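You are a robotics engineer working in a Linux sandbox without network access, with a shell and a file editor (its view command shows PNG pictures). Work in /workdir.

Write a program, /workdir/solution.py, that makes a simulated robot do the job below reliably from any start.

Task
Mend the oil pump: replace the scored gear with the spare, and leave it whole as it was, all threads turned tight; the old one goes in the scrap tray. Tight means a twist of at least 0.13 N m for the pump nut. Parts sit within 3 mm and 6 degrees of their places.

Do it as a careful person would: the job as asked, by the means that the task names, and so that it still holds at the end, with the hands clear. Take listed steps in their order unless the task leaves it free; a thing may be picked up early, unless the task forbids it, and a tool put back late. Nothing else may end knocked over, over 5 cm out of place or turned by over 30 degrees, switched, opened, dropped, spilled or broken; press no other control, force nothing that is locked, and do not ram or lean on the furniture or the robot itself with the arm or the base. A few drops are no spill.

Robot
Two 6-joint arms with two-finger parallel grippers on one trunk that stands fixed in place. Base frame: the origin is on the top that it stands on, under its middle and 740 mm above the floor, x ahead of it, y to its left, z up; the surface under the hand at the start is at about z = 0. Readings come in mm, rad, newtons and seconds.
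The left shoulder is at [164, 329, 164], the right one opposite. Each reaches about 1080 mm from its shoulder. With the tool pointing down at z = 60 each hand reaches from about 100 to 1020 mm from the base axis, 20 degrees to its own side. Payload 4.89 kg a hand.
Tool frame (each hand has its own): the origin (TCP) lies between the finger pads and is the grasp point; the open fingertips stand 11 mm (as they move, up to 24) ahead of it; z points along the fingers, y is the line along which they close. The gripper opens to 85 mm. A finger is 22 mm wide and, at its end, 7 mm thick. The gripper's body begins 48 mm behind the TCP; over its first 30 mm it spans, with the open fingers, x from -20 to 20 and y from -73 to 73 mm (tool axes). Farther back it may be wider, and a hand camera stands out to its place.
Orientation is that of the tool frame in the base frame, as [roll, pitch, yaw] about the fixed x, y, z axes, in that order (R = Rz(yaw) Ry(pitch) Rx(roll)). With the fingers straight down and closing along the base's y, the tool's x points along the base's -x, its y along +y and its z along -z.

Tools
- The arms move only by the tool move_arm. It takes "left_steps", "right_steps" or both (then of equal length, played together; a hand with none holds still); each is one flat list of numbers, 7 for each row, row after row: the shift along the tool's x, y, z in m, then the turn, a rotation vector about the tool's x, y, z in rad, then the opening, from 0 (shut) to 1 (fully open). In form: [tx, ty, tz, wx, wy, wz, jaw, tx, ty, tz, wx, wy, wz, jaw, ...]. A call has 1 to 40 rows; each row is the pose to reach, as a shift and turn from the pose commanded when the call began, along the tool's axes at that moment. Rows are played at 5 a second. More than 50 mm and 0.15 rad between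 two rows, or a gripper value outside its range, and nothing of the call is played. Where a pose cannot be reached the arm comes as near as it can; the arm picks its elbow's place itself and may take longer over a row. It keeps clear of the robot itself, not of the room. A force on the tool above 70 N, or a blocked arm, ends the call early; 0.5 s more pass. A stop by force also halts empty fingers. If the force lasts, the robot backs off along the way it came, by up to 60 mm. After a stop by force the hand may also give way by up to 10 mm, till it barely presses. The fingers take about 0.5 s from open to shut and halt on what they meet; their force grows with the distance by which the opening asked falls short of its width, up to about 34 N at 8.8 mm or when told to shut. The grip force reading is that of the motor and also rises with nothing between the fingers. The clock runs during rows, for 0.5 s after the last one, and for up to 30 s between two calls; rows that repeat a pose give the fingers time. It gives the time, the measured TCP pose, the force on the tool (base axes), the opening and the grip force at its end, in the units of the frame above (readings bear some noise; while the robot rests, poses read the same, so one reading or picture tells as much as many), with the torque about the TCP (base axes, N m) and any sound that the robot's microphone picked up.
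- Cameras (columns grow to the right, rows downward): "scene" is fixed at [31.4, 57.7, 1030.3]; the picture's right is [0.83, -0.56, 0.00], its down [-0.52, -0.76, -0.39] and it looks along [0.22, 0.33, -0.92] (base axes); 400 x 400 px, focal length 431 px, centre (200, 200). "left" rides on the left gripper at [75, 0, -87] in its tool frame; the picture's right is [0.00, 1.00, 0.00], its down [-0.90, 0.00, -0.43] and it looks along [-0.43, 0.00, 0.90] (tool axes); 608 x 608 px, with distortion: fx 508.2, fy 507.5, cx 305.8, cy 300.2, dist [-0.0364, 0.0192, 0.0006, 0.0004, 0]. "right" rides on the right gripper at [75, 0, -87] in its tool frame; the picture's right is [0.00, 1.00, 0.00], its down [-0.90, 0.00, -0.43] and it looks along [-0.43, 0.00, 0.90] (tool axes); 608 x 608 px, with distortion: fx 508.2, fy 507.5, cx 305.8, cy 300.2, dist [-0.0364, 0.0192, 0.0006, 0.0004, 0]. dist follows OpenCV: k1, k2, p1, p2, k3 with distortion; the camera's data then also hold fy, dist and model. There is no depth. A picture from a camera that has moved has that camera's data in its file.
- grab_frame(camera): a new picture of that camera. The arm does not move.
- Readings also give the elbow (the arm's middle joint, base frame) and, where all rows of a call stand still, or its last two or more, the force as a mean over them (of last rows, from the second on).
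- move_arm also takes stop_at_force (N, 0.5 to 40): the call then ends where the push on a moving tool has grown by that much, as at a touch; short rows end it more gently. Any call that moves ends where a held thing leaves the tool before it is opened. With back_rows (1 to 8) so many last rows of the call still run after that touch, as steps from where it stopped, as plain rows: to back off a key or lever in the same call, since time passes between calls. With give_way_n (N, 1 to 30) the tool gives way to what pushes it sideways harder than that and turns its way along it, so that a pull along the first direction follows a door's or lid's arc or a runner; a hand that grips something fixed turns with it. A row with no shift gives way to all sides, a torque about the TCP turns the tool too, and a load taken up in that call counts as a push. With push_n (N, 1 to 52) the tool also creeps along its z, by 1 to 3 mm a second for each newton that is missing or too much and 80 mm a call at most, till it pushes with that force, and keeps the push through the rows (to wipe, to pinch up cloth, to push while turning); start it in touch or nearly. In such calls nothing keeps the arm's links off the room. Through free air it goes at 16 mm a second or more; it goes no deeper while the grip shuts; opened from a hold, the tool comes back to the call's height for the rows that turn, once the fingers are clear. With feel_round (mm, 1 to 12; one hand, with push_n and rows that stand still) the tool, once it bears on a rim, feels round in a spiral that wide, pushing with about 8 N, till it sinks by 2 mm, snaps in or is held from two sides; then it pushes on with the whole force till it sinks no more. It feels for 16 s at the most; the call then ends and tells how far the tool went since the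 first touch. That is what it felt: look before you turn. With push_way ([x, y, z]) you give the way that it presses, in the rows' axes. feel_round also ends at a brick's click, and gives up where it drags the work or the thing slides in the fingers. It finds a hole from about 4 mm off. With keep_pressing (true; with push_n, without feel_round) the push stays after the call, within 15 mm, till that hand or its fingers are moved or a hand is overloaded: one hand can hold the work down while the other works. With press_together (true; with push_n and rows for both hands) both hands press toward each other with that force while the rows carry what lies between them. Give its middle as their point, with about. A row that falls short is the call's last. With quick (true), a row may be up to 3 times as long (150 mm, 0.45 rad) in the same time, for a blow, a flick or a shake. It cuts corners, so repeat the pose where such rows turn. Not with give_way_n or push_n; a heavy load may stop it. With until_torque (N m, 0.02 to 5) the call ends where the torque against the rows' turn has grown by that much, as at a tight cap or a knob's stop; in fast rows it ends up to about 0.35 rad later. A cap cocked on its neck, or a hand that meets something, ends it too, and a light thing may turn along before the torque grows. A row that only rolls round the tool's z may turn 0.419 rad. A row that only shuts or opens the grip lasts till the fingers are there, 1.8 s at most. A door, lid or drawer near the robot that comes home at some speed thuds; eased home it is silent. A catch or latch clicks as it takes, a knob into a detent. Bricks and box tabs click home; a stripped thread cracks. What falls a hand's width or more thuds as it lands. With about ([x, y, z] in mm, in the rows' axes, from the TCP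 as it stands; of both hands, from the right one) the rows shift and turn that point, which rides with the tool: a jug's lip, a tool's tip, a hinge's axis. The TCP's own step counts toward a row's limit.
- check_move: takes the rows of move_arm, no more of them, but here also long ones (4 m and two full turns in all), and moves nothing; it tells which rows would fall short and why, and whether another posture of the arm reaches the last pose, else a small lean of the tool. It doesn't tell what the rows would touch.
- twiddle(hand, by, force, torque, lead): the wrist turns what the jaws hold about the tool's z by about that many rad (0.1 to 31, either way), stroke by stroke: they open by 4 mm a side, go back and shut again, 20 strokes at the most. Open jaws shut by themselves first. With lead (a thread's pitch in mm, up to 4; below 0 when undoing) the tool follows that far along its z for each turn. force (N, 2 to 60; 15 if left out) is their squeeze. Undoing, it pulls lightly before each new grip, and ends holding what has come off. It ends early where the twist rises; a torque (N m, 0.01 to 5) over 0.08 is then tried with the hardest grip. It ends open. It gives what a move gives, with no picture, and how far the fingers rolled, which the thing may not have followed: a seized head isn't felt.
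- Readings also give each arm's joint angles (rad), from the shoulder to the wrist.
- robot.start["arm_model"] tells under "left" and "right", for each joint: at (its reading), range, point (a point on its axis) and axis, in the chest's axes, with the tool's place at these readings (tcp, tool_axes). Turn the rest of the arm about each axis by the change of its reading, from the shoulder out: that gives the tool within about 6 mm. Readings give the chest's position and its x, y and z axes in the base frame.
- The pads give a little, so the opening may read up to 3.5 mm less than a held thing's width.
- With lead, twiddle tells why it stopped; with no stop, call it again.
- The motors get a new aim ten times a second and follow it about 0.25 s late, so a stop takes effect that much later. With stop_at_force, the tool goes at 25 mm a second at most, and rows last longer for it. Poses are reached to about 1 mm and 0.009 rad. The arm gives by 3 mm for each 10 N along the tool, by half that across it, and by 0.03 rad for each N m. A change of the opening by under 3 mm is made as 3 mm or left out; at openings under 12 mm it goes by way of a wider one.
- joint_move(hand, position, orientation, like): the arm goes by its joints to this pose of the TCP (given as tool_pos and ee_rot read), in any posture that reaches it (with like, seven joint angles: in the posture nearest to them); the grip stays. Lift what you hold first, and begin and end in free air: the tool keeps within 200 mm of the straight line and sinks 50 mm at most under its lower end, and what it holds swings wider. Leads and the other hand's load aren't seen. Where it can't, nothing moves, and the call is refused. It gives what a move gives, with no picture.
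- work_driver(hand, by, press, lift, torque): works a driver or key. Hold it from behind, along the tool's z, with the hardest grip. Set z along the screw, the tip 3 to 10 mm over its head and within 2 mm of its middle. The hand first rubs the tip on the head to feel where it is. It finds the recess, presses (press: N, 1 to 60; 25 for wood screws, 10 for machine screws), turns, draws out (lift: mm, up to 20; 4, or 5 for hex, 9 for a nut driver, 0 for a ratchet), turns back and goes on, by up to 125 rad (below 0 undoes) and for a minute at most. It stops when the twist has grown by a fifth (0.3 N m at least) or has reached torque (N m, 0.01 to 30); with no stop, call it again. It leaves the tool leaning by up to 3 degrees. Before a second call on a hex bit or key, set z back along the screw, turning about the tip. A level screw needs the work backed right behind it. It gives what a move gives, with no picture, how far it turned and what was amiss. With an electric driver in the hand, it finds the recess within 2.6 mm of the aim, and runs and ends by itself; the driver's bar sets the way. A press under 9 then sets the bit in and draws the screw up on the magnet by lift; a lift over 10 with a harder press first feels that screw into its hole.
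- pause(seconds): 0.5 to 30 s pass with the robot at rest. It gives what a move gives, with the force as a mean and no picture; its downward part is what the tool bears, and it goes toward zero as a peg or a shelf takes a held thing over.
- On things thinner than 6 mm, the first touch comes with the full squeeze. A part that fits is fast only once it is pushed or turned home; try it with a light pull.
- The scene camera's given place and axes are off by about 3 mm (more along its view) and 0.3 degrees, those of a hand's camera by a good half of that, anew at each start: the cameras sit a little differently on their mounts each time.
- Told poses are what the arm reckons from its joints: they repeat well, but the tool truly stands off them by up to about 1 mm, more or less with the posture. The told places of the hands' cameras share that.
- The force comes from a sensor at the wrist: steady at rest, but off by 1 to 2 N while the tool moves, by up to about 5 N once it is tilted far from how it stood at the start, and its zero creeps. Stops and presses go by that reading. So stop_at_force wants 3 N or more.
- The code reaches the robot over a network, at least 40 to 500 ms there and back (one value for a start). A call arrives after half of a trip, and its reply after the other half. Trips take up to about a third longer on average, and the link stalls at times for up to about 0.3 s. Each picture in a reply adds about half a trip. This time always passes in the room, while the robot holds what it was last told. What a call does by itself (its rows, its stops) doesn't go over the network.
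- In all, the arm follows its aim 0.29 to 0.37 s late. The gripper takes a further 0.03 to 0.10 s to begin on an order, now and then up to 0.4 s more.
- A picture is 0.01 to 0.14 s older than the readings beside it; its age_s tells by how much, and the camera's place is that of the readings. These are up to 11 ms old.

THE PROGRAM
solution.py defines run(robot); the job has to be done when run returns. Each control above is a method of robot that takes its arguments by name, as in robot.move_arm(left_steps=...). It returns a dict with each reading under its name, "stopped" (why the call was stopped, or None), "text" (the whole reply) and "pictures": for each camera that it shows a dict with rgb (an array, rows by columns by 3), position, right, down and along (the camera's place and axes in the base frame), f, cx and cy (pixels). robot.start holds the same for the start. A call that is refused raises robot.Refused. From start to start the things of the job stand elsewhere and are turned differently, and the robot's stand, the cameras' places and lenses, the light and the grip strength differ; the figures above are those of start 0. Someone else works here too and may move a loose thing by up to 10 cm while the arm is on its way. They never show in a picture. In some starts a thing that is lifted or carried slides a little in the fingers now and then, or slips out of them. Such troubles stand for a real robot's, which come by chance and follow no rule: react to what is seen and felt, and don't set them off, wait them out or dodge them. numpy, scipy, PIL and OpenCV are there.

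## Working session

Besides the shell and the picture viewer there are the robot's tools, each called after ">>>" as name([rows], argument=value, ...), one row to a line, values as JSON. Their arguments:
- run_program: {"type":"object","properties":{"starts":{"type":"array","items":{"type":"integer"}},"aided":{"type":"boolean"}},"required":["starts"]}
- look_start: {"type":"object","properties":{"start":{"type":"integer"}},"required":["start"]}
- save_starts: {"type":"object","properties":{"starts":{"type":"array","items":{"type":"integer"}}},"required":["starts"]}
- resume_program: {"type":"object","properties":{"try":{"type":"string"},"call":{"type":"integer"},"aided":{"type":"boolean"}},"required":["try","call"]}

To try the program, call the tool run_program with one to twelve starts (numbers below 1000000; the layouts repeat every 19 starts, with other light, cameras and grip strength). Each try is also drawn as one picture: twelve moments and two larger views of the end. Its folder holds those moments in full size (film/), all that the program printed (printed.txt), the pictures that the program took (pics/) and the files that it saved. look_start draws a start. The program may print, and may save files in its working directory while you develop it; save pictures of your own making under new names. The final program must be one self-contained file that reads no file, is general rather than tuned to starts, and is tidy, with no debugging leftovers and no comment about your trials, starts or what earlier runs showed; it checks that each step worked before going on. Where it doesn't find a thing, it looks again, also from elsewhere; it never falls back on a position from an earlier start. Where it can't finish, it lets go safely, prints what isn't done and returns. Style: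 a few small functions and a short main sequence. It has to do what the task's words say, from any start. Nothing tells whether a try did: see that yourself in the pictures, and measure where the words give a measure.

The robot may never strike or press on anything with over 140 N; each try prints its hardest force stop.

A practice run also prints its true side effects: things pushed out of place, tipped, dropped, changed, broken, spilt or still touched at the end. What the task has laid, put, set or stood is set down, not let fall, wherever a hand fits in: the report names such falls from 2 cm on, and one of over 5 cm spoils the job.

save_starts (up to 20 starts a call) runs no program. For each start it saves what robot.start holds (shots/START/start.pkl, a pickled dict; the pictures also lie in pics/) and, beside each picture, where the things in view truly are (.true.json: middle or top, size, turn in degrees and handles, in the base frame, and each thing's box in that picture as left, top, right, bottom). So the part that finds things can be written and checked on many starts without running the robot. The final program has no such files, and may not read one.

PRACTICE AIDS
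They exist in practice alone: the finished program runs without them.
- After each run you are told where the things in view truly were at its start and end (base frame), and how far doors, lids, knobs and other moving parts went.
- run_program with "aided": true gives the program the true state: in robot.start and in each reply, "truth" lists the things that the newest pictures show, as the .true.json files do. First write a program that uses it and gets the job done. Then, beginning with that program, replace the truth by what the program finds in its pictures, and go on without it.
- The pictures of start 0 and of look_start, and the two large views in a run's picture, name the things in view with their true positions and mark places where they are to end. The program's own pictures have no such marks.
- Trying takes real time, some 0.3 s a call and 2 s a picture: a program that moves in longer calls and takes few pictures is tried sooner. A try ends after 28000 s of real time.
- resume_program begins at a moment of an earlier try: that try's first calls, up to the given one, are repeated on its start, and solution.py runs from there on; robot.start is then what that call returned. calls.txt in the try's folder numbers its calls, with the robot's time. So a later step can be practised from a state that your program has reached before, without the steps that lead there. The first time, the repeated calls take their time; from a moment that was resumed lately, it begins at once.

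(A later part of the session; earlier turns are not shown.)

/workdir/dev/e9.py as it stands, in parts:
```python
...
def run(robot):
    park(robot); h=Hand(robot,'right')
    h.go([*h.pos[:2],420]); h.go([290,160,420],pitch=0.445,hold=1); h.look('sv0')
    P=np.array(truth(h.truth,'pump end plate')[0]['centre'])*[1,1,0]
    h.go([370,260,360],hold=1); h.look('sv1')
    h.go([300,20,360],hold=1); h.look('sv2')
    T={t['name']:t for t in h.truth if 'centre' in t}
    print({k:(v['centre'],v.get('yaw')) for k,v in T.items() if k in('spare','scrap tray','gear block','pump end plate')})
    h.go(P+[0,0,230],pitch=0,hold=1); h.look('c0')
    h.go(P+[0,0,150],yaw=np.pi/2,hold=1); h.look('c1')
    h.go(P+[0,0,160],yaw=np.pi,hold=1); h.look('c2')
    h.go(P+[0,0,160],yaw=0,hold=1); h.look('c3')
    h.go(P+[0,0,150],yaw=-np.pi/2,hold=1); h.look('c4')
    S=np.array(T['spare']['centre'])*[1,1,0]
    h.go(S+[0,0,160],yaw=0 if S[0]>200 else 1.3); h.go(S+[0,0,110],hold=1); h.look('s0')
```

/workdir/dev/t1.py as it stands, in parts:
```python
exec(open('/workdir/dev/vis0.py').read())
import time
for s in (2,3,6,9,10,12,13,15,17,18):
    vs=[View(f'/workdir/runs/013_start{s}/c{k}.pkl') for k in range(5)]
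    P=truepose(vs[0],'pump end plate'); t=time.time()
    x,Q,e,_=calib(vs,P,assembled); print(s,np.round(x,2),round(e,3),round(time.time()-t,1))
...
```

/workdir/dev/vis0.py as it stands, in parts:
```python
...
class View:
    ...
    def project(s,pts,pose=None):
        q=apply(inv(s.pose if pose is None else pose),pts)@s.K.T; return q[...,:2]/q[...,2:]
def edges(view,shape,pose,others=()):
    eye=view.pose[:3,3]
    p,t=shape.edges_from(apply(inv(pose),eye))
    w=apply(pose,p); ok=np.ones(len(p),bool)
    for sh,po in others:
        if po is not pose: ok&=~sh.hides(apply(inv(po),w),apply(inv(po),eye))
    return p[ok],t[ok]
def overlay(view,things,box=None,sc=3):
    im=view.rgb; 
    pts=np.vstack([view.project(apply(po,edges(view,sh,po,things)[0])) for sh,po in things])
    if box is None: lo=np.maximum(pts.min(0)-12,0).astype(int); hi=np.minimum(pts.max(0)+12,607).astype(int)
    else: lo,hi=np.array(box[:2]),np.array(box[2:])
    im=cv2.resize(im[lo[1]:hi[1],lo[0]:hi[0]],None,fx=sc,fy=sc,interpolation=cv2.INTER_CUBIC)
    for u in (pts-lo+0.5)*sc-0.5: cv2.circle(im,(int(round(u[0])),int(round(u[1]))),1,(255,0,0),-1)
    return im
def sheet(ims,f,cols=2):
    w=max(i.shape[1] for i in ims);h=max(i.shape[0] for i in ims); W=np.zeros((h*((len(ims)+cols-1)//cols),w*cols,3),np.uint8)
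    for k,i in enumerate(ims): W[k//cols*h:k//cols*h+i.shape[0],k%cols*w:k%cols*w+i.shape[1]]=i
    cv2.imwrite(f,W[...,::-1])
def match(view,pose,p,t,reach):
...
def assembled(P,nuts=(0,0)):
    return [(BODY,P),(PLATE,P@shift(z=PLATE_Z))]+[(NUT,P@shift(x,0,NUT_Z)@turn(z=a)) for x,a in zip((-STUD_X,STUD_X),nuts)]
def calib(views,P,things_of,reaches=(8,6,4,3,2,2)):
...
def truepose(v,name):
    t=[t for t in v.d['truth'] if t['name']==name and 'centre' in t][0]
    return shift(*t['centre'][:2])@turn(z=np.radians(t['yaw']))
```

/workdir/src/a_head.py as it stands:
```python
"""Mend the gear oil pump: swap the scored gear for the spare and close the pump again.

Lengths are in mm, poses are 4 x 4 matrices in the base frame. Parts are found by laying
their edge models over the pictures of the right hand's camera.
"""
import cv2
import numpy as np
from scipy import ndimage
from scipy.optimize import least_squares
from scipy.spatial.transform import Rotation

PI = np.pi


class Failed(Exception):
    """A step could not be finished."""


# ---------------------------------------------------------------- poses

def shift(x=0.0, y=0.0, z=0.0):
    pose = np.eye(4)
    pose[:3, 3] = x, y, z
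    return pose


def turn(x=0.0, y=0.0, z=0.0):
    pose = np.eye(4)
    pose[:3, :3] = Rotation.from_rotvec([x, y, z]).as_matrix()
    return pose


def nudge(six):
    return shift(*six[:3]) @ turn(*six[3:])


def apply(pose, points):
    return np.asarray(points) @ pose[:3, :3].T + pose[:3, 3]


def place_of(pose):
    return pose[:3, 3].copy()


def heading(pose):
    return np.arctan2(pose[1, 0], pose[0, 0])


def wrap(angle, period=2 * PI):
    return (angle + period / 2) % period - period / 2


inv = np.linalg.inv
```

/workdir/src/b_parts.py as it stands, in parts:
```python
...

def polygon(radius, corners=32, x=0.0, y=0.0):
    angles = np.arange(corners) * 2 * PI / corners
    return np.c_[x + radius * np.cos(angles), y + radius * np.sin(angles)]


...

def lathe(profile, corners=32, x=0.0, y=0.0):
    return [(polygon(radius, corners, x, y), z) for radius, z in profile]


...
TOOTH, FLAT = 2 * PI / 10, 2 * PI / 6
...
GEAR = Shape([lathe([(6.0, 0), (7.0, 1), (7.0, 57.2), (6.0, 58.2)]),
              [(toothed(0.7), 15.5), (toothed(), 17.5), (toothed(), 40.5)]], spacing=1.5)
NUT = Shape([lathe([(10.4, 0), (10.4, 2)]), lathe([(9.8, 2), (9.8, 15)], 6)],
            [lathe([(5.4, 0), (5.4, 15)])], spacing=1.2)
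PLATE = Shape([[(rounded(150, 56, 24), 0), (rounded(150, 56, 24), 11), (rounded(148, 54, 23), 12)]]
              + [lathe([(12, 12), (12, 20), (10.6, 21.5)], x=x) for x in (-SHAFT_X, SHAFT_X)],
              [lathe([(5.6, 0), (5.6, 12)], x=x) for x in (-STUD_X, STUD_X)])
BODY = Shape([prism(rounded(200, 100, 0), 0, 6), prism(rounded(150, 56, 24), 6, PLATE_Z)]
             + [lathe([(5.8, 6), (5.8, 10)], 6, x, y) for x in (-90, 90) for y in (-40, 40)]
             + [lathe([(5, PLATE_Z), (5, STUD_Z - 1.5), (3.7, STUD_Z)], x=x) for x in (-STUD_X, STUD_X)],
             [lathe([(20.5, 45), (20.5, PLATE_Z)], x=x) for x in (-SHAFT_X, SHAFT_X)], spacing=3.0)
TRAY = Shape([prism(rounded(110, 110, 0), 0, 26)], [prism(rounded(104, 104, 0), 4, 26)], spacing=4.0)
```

View /workdir/pics/m.png

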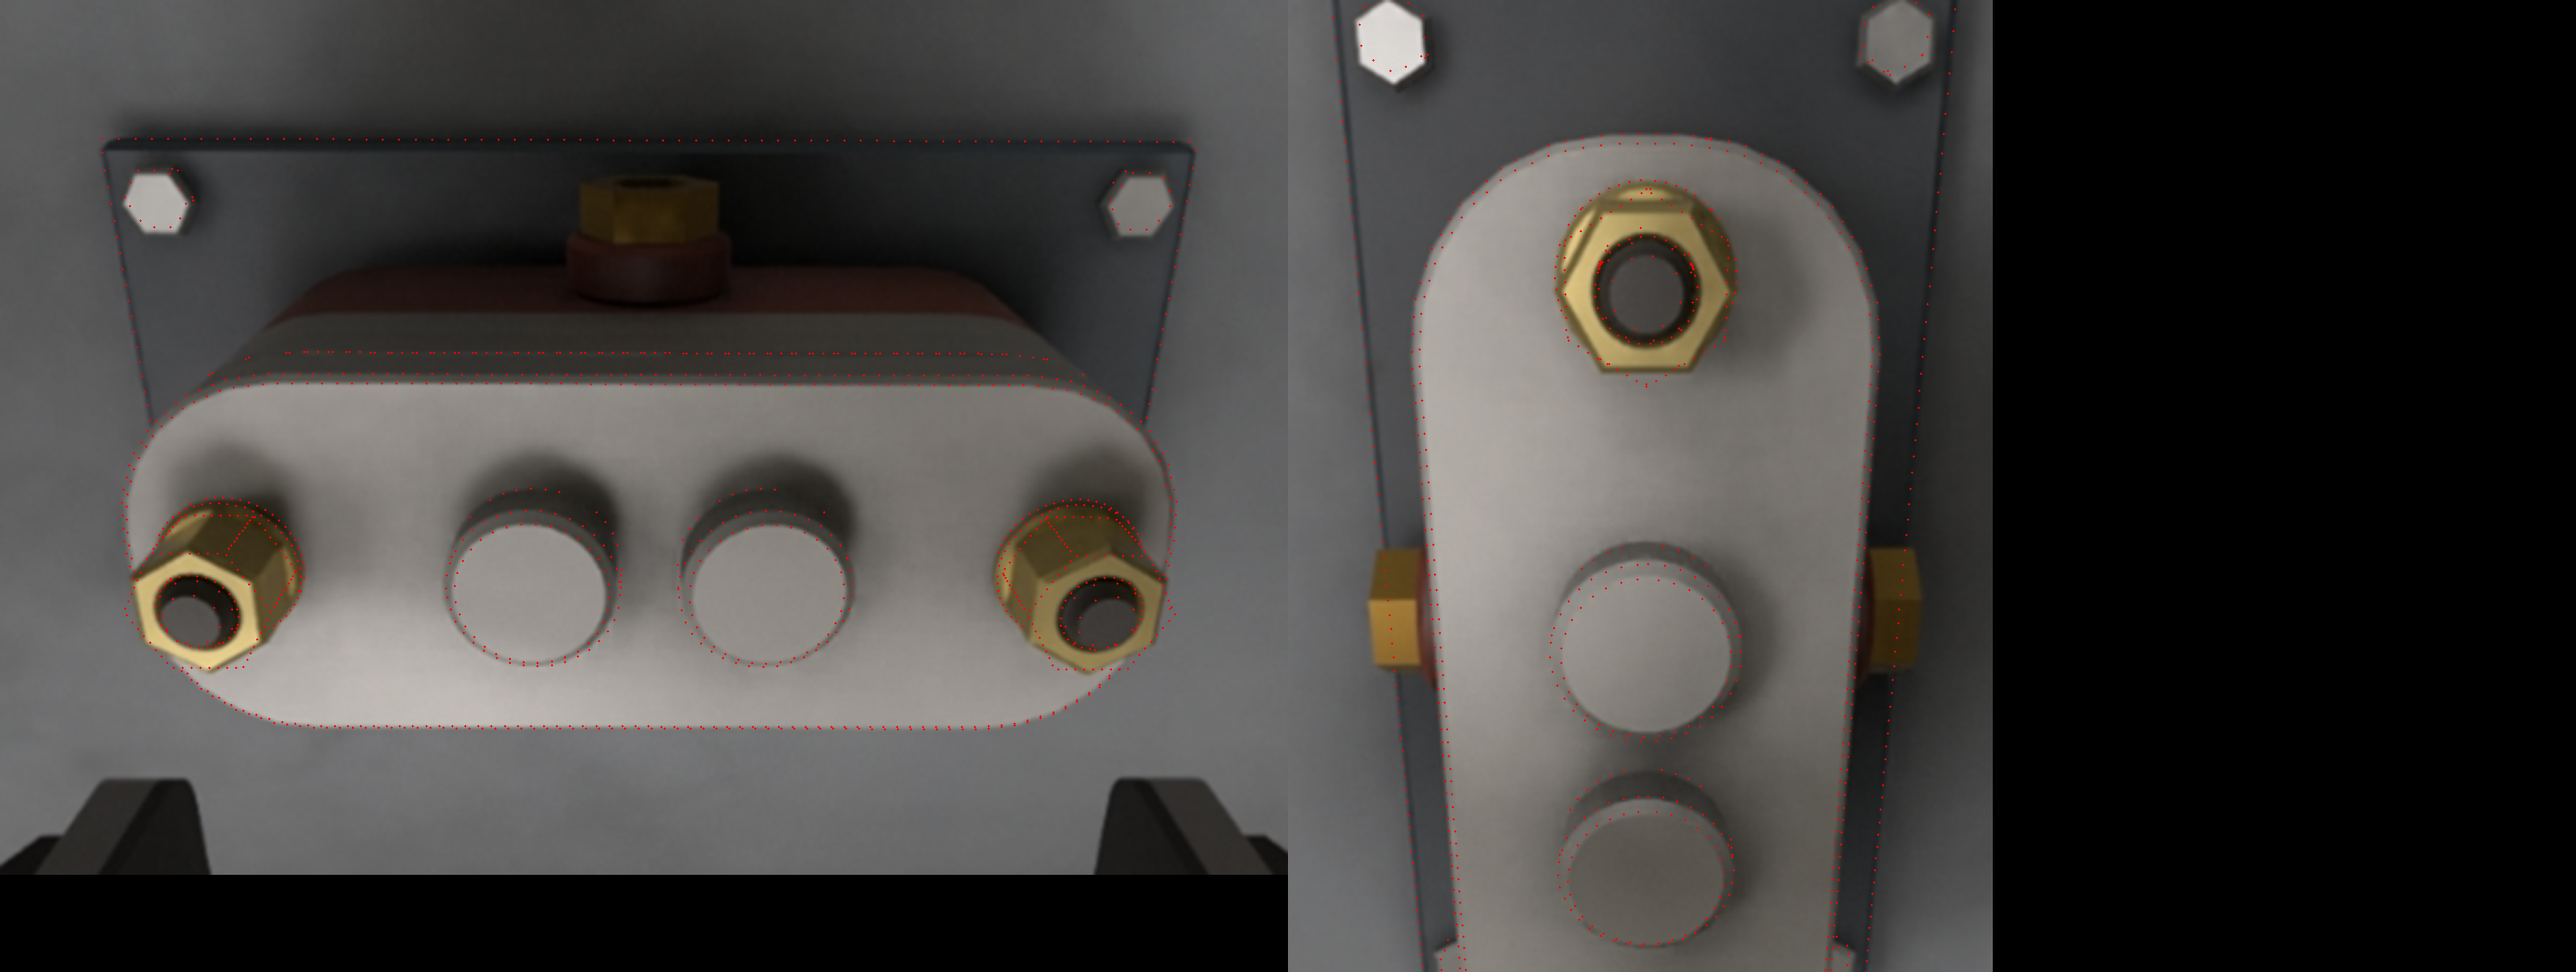

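```bash
cd /workdir; cat > dev/t2.py <<'EOF'
exec(open('/workdir/dev/vis0.py').read())
from collections import defaultdict
acc=defaultdict(list)
NAMES={id(BODY):'body',id(PLATE):'plate',id(NUT):'nut',id(GEAR):'gear',id(TRAY):'tray'}
def collect(v,th,reach=2.5):
    for sh,po in th:
        p,t=edges(v,sh,po,th); k=np.abs(t[:,2])<0.1; p,t=p[k],t[k]
        if not len(p): continue
        pp,u,n,w=match(v,po,np.c_[p],t,reach)
        idx=[np.flatnonzero((p==q).all(1))[0] for q in pp]; t=t[idx]; out=np.c_[t[:,1],-t[:,0],0*t[:,0]]
        a=v.project(apply(po,pp)); r=((u-a)*n).sum(1)
        jr=((v.project(apply(po,pp+0.1*out))-a)*n).sum(1)*10; jz=((v.project(apply(po,pp+[0,0,0.1]))-a)*n).sum(1)*10
        for q,r_,a_,b_,w_ in zip(pp,r,jr,jz,w):
            nm=NAMES[id(sh)]; x,y=abs(q[0]),abs(q[1]); rr=np.hypot(x,y)
            if nm=='body': g='bolt' if np.hypot(x-90,y-40)<8 else 'stud' if np.hypot(x-60,y)<7 else 'pocket' if np.hypot(x-16,y)<22 else 'out'
            elif nm=='plate': g='hole' if np.hypot(x-60,y)<7 else 'boss' if np.hypot(x-16,y)<14 else 'out'
            elif nm=='nut': g='in' if rr<7 else 'flange' if rr>10.1 else 'hex'
            elif nm=='gear': g='shaft' if rr<8 else 'root' if rr<12.3 else 'low' if rr<14.8 else 'mid' if rr<17.2 else 'tip' if rr<19.1 else 'end'
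            else: g='in' if max(x,y)<54 else 'out'
            acc[nm,g,round(q[2],1)].append((a_,b_,r_,w_))
def fit(views,sh,po,dof,others=(),reaches=(8,5,3,2,2)):
    for reach in reaches:
        data=[(v,*match(v,po,*edges(v,sh,po,others),reach)) for v in views]
        def mk(x):
            s=np.zeros(6); s[dof]=x; return po@nudge(s*[1,1,1,.03,.03,.03])
        r=least_squares(lambda x:np.concatenate([((v.project(apply(mk(x),p))-u)*n).sum(1)*w for v,p,u,n,w in data]),np.zeros(len(dof)),loss='cauchy',f_scale=reach/4); po=mk(r.x)
    return po
asm=lambda P:assembled(P,(0,0))
ims=[]
for s in (2,3,6,9,10,12,13,15,17,18):
    vs=[View(f'/workdir/runs/013_start{s}/c{k}.pkl') for k in range(5)]
    x,Q,e,_=calib(vs,truepose(vs[0],'pump end plate'),asm); print(s,np.round(x,2),round(e,3))
    M=inv(vs[0].told)@vs[0].pose
    for v in vs: collect(v,asm(Q))
    v=View(f'/workdir/runs/013_start{s}/sv1.pkl'); v.pose=v.told@M
    T=fit([v],TRAY,truepose(v,'scrap tray'),[0,1,5]); collect(v,[(TRAY,T)])
    if s==18: continue
    v=View(f'/workdir/runs/013_start{s}/s0.pkl'); v.pose=v.told@M
    G0=truepose(v,'spare'); G=fit([v],GEAR,G0,[0,1,5]); collect(v,[(GEAR,G)]); print('   gear',np.round(place_of(G)-place_of(G0),2),round(np.degrees(heading(inv(G0)@G)),1))
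    if s in(13,3): ims.append(overlay(v,[(GEAR,G)],None,4))
    if s==13:
        L=[View(f'/workdir/runs/014_start13/l{k}.pkl') for k in (1,2,3)]
        for v in L: v.pose=v.told@M
        G=shift(191,42,18.4)@turn(z=np.radians(-4))@turn(y=PI/2)@turn(z=TOOTH/2)@shift(z=-29)
        G=fit(L,GEAR,G,[0,1,2,3,4,5]); print(np.round(G,2))
        for v in L: collect(v,[(GEAR,G)]); ims.append(overlay(v,[(GEAR,G)],None,3))
        ims.append(overlay(vs[1],asm(Q),(240,40,370,140),5))
sheet(ims,'/workdir/pics/m.png',3)
for k in sorted(acc):
    a=np.array(acc[k])
    if len(a)<30: continue
    r=least_squares(lambda x:np.r_[(a[:,:2]@x-a[:,2])*a[:,3],x*0.5],[0,0],loss='cauchy',f_scale=0.4)
    print(k,len(a),'dr %.2f dz %.2f'%tuple(r.x),'res %.2f w %.2f'%(np.median(np.abs(r.fun)),a[:,3].mean()))
EOF
sed -i 's/angles = np.arange(corners) \* 2 \* PI \/ corners/angles = (np.arange(corners) + phase) * 2 * PI \/ corners/; s/def polygon(radius, corners=32, x=0.0, y=0.0):/def polygon(radius, corners, x, y, phase):/; s/def lathe(profile, corners=32, x=0.0, y=0.0):/def lathe(profile, corners=32, x=0.0, y=0.0, phase=0.0):/; s/polygon(radius, corners, x, y), z)/polygon(radius, corners, x, y, phase), z)/; s/lathe(\[(9.8, 2), (9.8, 15)\], 6)/lathe([(9.8, 2), (9.8, 14.2), (9.0, 15)], 6, phase=0.5)/; s/(5.8, 6), (5.8, 10)/(6.2, 6), (6.2, 11)/' src/b_parts.py; python3 dev/t2.py
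```

```text
2 [ 0.58 -3.31 -0.9  -1.13 -0.08 -0.07 -0.71  0.39 -0.34] 0.318
   gear [-0.14  0.38  0.  ] 0.1
3 [-0.43  0.94  1.87 -0.91  0.15  0.26 -0.16  1.03  0.01] 0.322
   gear [0.36 0.19 0.  ] -0.8
6 [-1.81 -1.12  1.26 -1.47  0.19 -0.03 -0.37  0.56 -0.07] 0.348
   gear [0.32 0.27 0.  ] -0.1
9 [-0.2  -0.44 -0.95 -0.46  0.38 -0.03 -1.06  0.4   0.09] 0.359
   gear [0.27 0.97 0.  ] 0.2
10 [ 1.7  -0.87 -2.42 -1.04 -0.07  0.17 -1.39  0.53 -0.34] 0.33
   gear [-0.71  1.    0.  ] -0.4
12 [-1.25 -0.43  0.34 -1.41  0.39  0.03  0.33 -0.23  0.28] 0.312
   gear [-0.85 -0.3   0.  ] 0.2
13 [-0.5  -1.04  3.27 -1.37 -0.    0.03 -0.75 -0.48 -0.02] 0.324
   gear [-1.12  0.95  0.  ] -0.1
[[ 1.0000e-02  8.0000e-02  1.0000e+00  1.6149e+02]
 [ 3.1000e-01  9.5000e-01 -8.0000e-02  4.4380e+01]
 [-9.5000e-01  3.1000e-01 -1.0000e-02  1.9760e+01]
 [ 0.0000e+00  0.0000e+00  0.0000e+00  1.0000e+00]]
15 [ 2.07  1.29 -3.11 -0.32  1.04  0.02 -0.76  0.27  0.15] 0.32
   gear [-0.4   0.51  0.  ] 0.1
17 [ 0.3  -2.11  2.35 -0.96 -0.72  0.05  0.97  0.38 -0.  ] 0.342
   gear [ 0.07 -1.24  0.  ] -0.6
18 [-0.03 -0.35  1.04  0.49  0.14  0.08 -0.56  0.97  0.18] 0.364
('body', 'bolt', np.float64(6.0)) 330 dr -1.04 dz -1.00 res 0.69 w 0.71
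('body', 'bolt', np.float64(11.0)) 1321 dr -0.01 dz 0.47 res 0.75 w 0.86
('body', 'out', np.float64(0.0)) 31 dr -0.15 dz 0.02 res 0.07 w 0.54
('body', 'out', np.float64(6.0)) 6044 dr 0.24 dz -0.10 res 0.20 w 0.67
('body', 'out', np.float64(71.0)) 415 dr 0.01 dz -0.86 res 0.19 w 0.43
('body', 'stud', np.float64(98.5)) 868 dr 0.62 dz -0.33 res 0.43 w 0.74
('body', 'stud', np.float64(100.0)) 757 dr 0.11 dz 0.80 res 0.19 w 0.71
('gear', 'end', np.float64(17.5)) 30 dr -0.26 dz -0.22 res 0.27 w 0.54
('gear', 'end', np.float64(40.5)) 79 dr 0.29 dz -0.01 res 0.32 w 0.75
('gear', 'low', np.float64(15.5)) 48 dr 0.21 dz 0.21 res 0.28 w 0.64
('gear', 'low', np.float64(17.5)) 30 dr -0.01 dz 0.67 res 0.37 w 0.57
('gear', 'low', np.float64(40.5)) 237 dr 0.04 dz 0.06 res 0.41 w 0.80
('gear', 'mid', np.float64(15.5)) 43 dr 0.40 dz 0.26 res 0.25 w 0.67
('gear', 'mid', np.float64(17.5)) 53 dr -0.34 dz -0.07 res 0.25 w 0.47
('gear', 'mid', np.float64(40.5)) 275 dr 0.09 dz 0.01 res 0.32 w 0.79
('gear', 'root', np.float64(15.5)) 63 dr 0.70 dz 0.47 res 0.32 w 0.65
('gear', 'root', np.float64(17.5)) 34 dr 0.32 dz -0.04 res 0.25 w 0.43
('gear', 'root', np.float64(40.5)) 237 dr 0.54 dz 0.56 res 0.39 w 0.81
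('gear', 'shaft', np.float64(0.0)) 34 dr -0.51 dz -0.08 res 0.09 w 0.56
('gear', 'shaft', np.float64(1.0)) 50 dr -0.23 dz 0.05 res 0.21 w 0.60
('gear', 'shaft', np.float64(57.2)) 290 dr -0.18 dz 0.13 res 0.39 w 0.76
('gear', 'shaft', np.float64(58.2)) 247 dr -0.21 dz 0.98 res 0.22 w 0.82
('gear', 'tip', np.float64(15.5)) 48 dr -0.27 dz 0.48 res 0.42 w 0.60
('gear', 'tip', np.float64(17.5)) 82 dr -0.42 dz -0.09 res 0.20 w 0.53
('gear', 'tip', np.float64(40.5)) 269 dr 0.14 dz -0.06 res 0.37 w 0.78
('nut', 'flange', np.float64(0.0)) 1584 dr -0.02 dz 0.13 res 0.17 w 0.70
('nut', 'flange', np.float64(2.0)) 3034 dr 0.02 dz -0.26 res 0.24 w 0.70
('nut', 'hex', np.float64(2.0)) 1409 dr -0.15 dz 0.08 res 0.32 w 0.65
('nut', 'hex', np.float64(14.2)) 4737 dr 0.04 dz -0.05 res 0.26 w 0.71
('nut', 'hex', np.float64(15.0)) 4430 dr -0.16 dz 0.15 res 0.24 w 0.78
('nut', 'in', np.float64(15.0)) 2269 dr 0.36 dz 0.11 res 0.18 w 0.86
('plate', 'boss', np.float64(12.0)) 889 dr 0.59 dz 1.75 res 0.35 w 0.64
('plate', 'boss', np.float64(20.0)) 3624 dr -0.12 dz -0.09 res 0.52 w 0.67
('plate', 'boss', np.float64(21.5)) 3201 dr -0.13 dz 0.25 res 0.49 w 0.72
('plate', 'out', np.float64(0.0)) 633 dr 0.03 dz -0.84 res 0.19 w 0.41
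('plate', 'out', np.float64(11.0)) 8346 dr -0.03 dz -0.32 res 0.18 w 0.78
('plate', 'out', np.float64(12.0)) 8325 dr 0.02 dz 0.11 res 0.21 w 0.76
('tray', 'in', np.float64(4.0)) 764 dr -0.30 dz -1.31 res 0.22 w 0.68
('tray', 'in', np.float64(26.0)) 993 dr -0.47 dz -0.54 res 0.29 w 0.77
('tray', 'out', np.float64(0.0)) 56 dr -0.52 dz 0.36 res 0.07 w 0.71
('tray', 'out', np.float64(26.0)) 1052 dr -0.51 dz 0.03 res 0.30 w 0.73
```

View /workdir/pics/m.png

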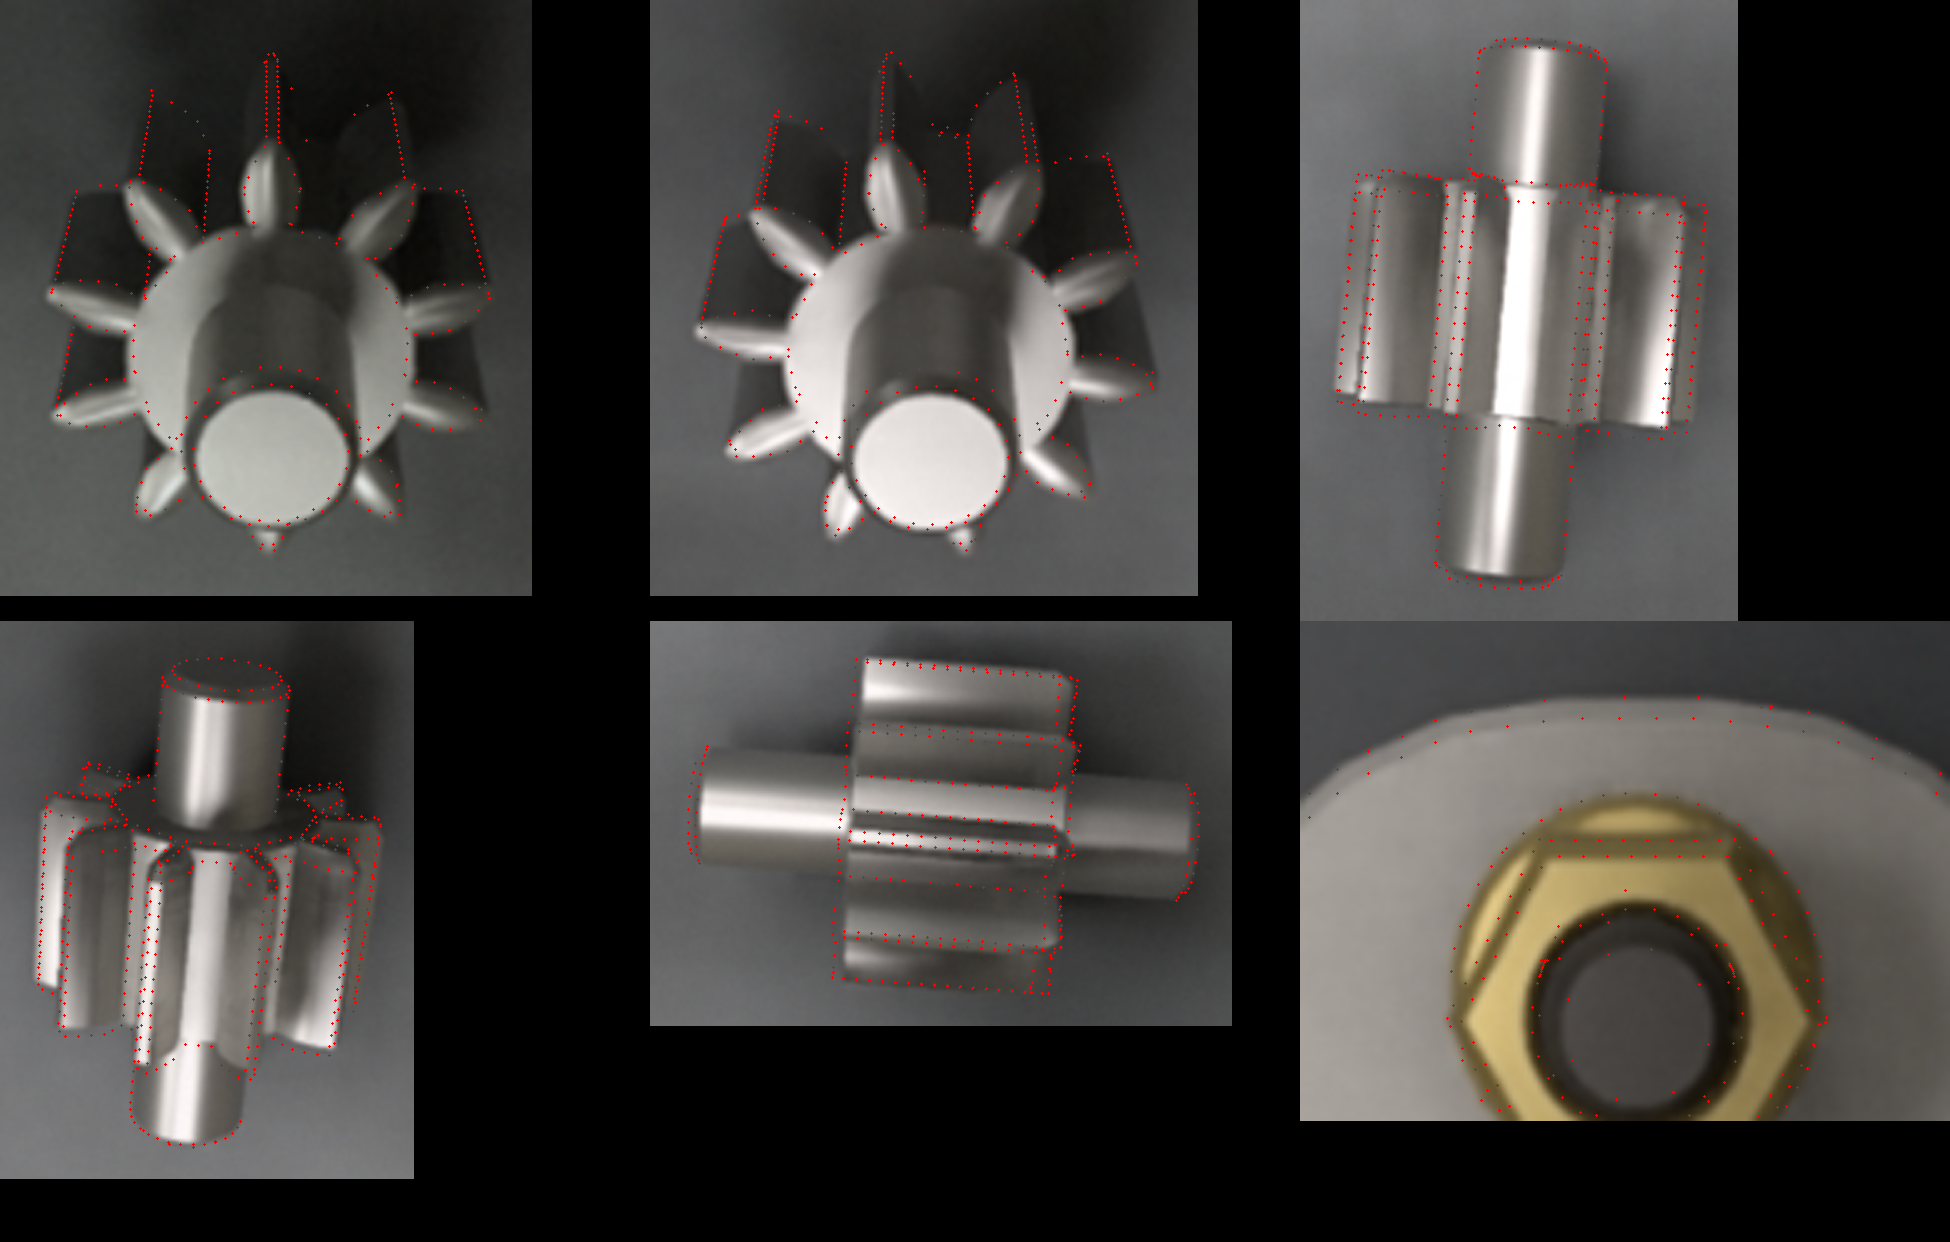

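```bash
cd /workdir && ls . dev src runs && cat src/a_head.py src/b_parts.py
```

```text
.:
dev
pics
runs
shots
solution.py
src
start0

dev:
base.py
e1.py
e10.py
e2.py
e3.py
e4.py
e5.py
e6.py
e7.py
e8.py
e9.py
mont.py
t1.py
t2.py
vis0.py

runs:
002_start1
003_start1
004_start1
005_start1
006_start1
007_start1
008_start1
009_start1
010_start1
011_start0
012_start18
013_start10
013_start12
013_start13
013_start15
013_start17
013_start18
013_start2
013_start3
013_start6
013_start9
014_start13

src:
a_head.py
b_parts.py
"""Mend the gear oil pump: swap the scored gear for the spare and close the pump again.

Lengths are in mm, poses are 4 x 4 matrices in the base frame. Parts are found by laying
their edge models over the pictures of the right hand's camera.
"""
import cv2
import numpy as np
from scipy import ndimage
from scipy.optimize import least_squares
from scipy.spatial.transform import Rotation

PI = np.pi


class Failed(Exception):
    """A step could not be finished."""


# ---------------------------------------------------------------- poses

def shift(x=0.0, y=0.0, z=0.0):
    pose = np.eye(4)
    pose[:3, 3] = x, y, z
    return pose


def turn(x=0.0, y=0.0, z=0.0):
    pose = np.eye(4)
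    pose[:3, :3] = Rotation.from_rotvec([x, y, z]).as_matrix()
    return pose


def nudge(six):
    return shift(*six[:3]) @ turn(*six[3:])


def apply(pose, points):
    return np.asarray(points) @ pose[:3, :3].T + pose[:3, 3]


def place_of(pose):
    return pose[:3, 3].copy()


def heading(pose):
    return np.arctan2(pose[1, 0], pose[0, 0])


def wrap(angle, period=2 * PI):
    return (angle + period / 2) % period - period / 2


inv = np.linalg.inv


# ---------------------------------------------------------------- the parts' shapes

def polygon(radius, corners, x, y, phase):
    angles = (np.arange(corners) + phase) * 2 * PI / corners
    return np.c_[x + radius * np.cos(angles), y + radius * np.sin(angles)]


def rounded(length, width, radius):
    """A rectangle with round corners."""
    outline = []
    for k, (sx, sy) in enumerate([(1, 1), (-1, 1), (-1, -1), (1, -1)]):
        for angle in (k + np.linspace(0, 1, 7 if radius else 1)) * PI / 2:
            outline.append((sx * (length / 2 - radius) + radius * np.cos(angle),
                            sy * (width / 2 - radius) + radius * np.sin(angle)))
    return np.array(outline)


def toothed(slim=0.0):
    """The outline of a gear, with a tooth along x."""
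    flank = np.array([(11.7, 1.5), (14.8, 2.3), (17.2, 1.6), (19.2, 0.5)]) * (1, 1 - slim)
    tooth = np.vstack([flank * (1, -1), flank[::-1]])
    return np.vstack([tooth @ turn(z=k * TOOTH)[:2, :2].T for k in range(10)])


def lathe(profile, corners=32, x=0.0, y=0.0, phase=0.0):
    return [(polygon(radius, corners, x, y, phase), z) for radius, z in profile]


def prism(outline, low, high):
    return [(outline, low), (outline, high)]


class Shape:
    """Edges and solid of a thing made of pieces, each a stack of (outline, height)."""
    GRAIN = 0.8

    def __init__(self, pieces, holes=(), spacing=2.0):
        self.pieces, self.holes = list(pieces), list(holes)
        corners = np.vstack([np.c_[o, np.full(len(o), z)] for p in self.pieces for o, z in p])
        self.corners = corners
        self.low = corners.min(0) - 3
        self.size = np.ceil((corners.max(0) + 3 - self.low) / self.GRAIN).astype(int)
        self.solid = np.zeros(self.size[::-1], np.uint8)
        for group, filled in ((self.pieces, 1), (self.holes, 0)):
            for piece in group:
                self._fill(piece, filled)
        edges = np.vstack([self._edges(p, spacing) for p in self.pieces + self.holes])
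        self.points, self.tangents, self.faces = edges[:, :3], edges[:, 3:6], edges[:, 6:]

    def _fill(self, piece, filled):
        heights = self.low[2] + np.arange(self.size[2]) * self.GRAIN
        for (below, z0), (above, z1) in zip(piece, piece[1:]):
            for k in np.flatnonzero((heights >= z0) & (heights < z1)):
                outline = below + (above - below) * (heights[k] - z0) / (z1 - z0)
                cells = np.round((outline - self.low[:2]) / self.GRAIN * 16).astype(np.int32)
                cv2.fillPoly(self.solid[k], [cells], filled, shift=4)

    @staticmethod
    def _edges(piece, spacing):
        """Rows of point, tangent and, for lines that show only in profile, both faces' normals."""
        rows = []
        for outline, z in piece:
            sides = np.roll(outline, -1, 0) - outline
            lengths = np.linalg.norm(sides, axis=1)
            ends = np.cumsum(lengths)
            for s in np.arange(spacing / 2, ends[-1], spacing):
                k = np.searchsorted(ends, s)
                along = sides[k] / lengths[k]
                rows.append([*(outline[k] + along * (s - ends[k] + lengths[k])), z, *along, 0, 0, 0, 0, 0])
        for (below, z0), (above, z1) in zip(piece, piece[1:]):
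            sides = np.roll(below, -1, 0) - below
            normals = sides[:, ::-1] * (1, -1) / np.linalg.norm(sides, axis=1)[:, None]
            for k in range(len(below)):
                faces = [*normals[k - 1], *normals[k]]
                if normals[k - 1] @ normals[k] < 0.6:
                    faces = [0, 0, 0, 0]
                line = np.array([*(above[k] - below[k]), z1 - z0])
                for s in np.arange(spacing / 2, z1 - z0 - 0.5, spacing) / (z1 - z0):
                    rows.append([*([*below[k], z0] + s * line), *line / np.linalg.norm(line), *faces])
        return np.array(rows)

    def inside(self, points):
        cells = np.round((points - self.low) / self.GRAIN).astype(int).clip(0, self.size - 1)
        return self.solid[cells[..., 2], cells[..., 1], cells[..., 0]] > 0

    def hides(self, points, eye):
        """Whether the solid stands between these points and the eye, all in its own frame."""
        rays = eye - points
        rays /= np.linalg.norm(rays, axis=1)[:, None]
        steps = np.r_[np.arange(1.8, 24, 1.0), np.arange(24, 130, 3.0)]
        return self.inside(points[:, None] + rays[:, None] * steps[:, None]).any(1)

    def edges_from(self, eye):
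        """Points and tangents of the edges that show from the eye."""
        rays = (eye - self.points)[:, :2]
        shown = (rays * self.faces[:, :2]).sum(1) * (rays * self.faces[:, 2:]).sum(1) <= 0
        shown[shown] = ~self.hides(self.points[shown], eye)
        return self.points[shown], self.tangents[shown]


TOOTH, FLAT = 2 * PI / 10, 2 * PI / 6
STUD_X, SHAFT_X = 60.0, 16.0
GEAR_Z, PLATE_Z, NUT_Z, THREAD_Z, STUD_Z, PITCH = 30.0, 71.0, 82.7, 91.8, 100.0, 1.5

GEAR = Shape([lathe([(6.0, 0), (7.0, 1), (7.0, 57.2), (6.0, 58.2)]),
              [(toothed(0.7), 15.5), (toothed(), 17.5), (toothed(), 40.5)]], spacing=1.5)
NUT = Shape([lathe([(10.4, 0), (10.4, 2)]), lathe([(9.8, 2), (9.8, 14.2), (9.0, 15)], 6, phase=0.5)],
            [lathe([(5.4, 0), (5.4, 15)])], spacing=1.2)
PLATE = Shape([[(rounded(150, 56, 24), 0), (rounded(150, 56, 24), 11), (rounded(148, 54, 23), 12)]]
              + [lathe([(12, 12), (12, 20), (10.6, 21.5)], x=x) for x in (-SHAFT_X, SHAFT_X)],
              [lathe([(5.6, 0), (5.6, 12)], x=x) for x in (-STUD_X, STUD_X)])
BODY = Shape([prism(rounded(200, 100, 0), 0, 6), prism(rounded(150, 56, 24), 6, PLATE_Z)]
             + [lathe([(6.2, 6), (6.2, 11)], 6, x, y) for x in (-90, 90) for y in (-40, 40)]
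             + [lathe([(5, PLATE_Z), (5, STUD_Z - 1.5), (3.7, STUD_Z)], x=x) for x in (-STUD_X, STUD_X)],
             [lathe([(20.5, 45), (20.5, PLATE_Z)], x=x) for x in (-SHAFT_X, SHAFT_X)], spacing=3.0)
TRAY = Shape([prism(rounded(110, 110, 0), 0, 26)], [prism(rounded(104, 104, 0), 4, 26)], spacing=4.0)
```

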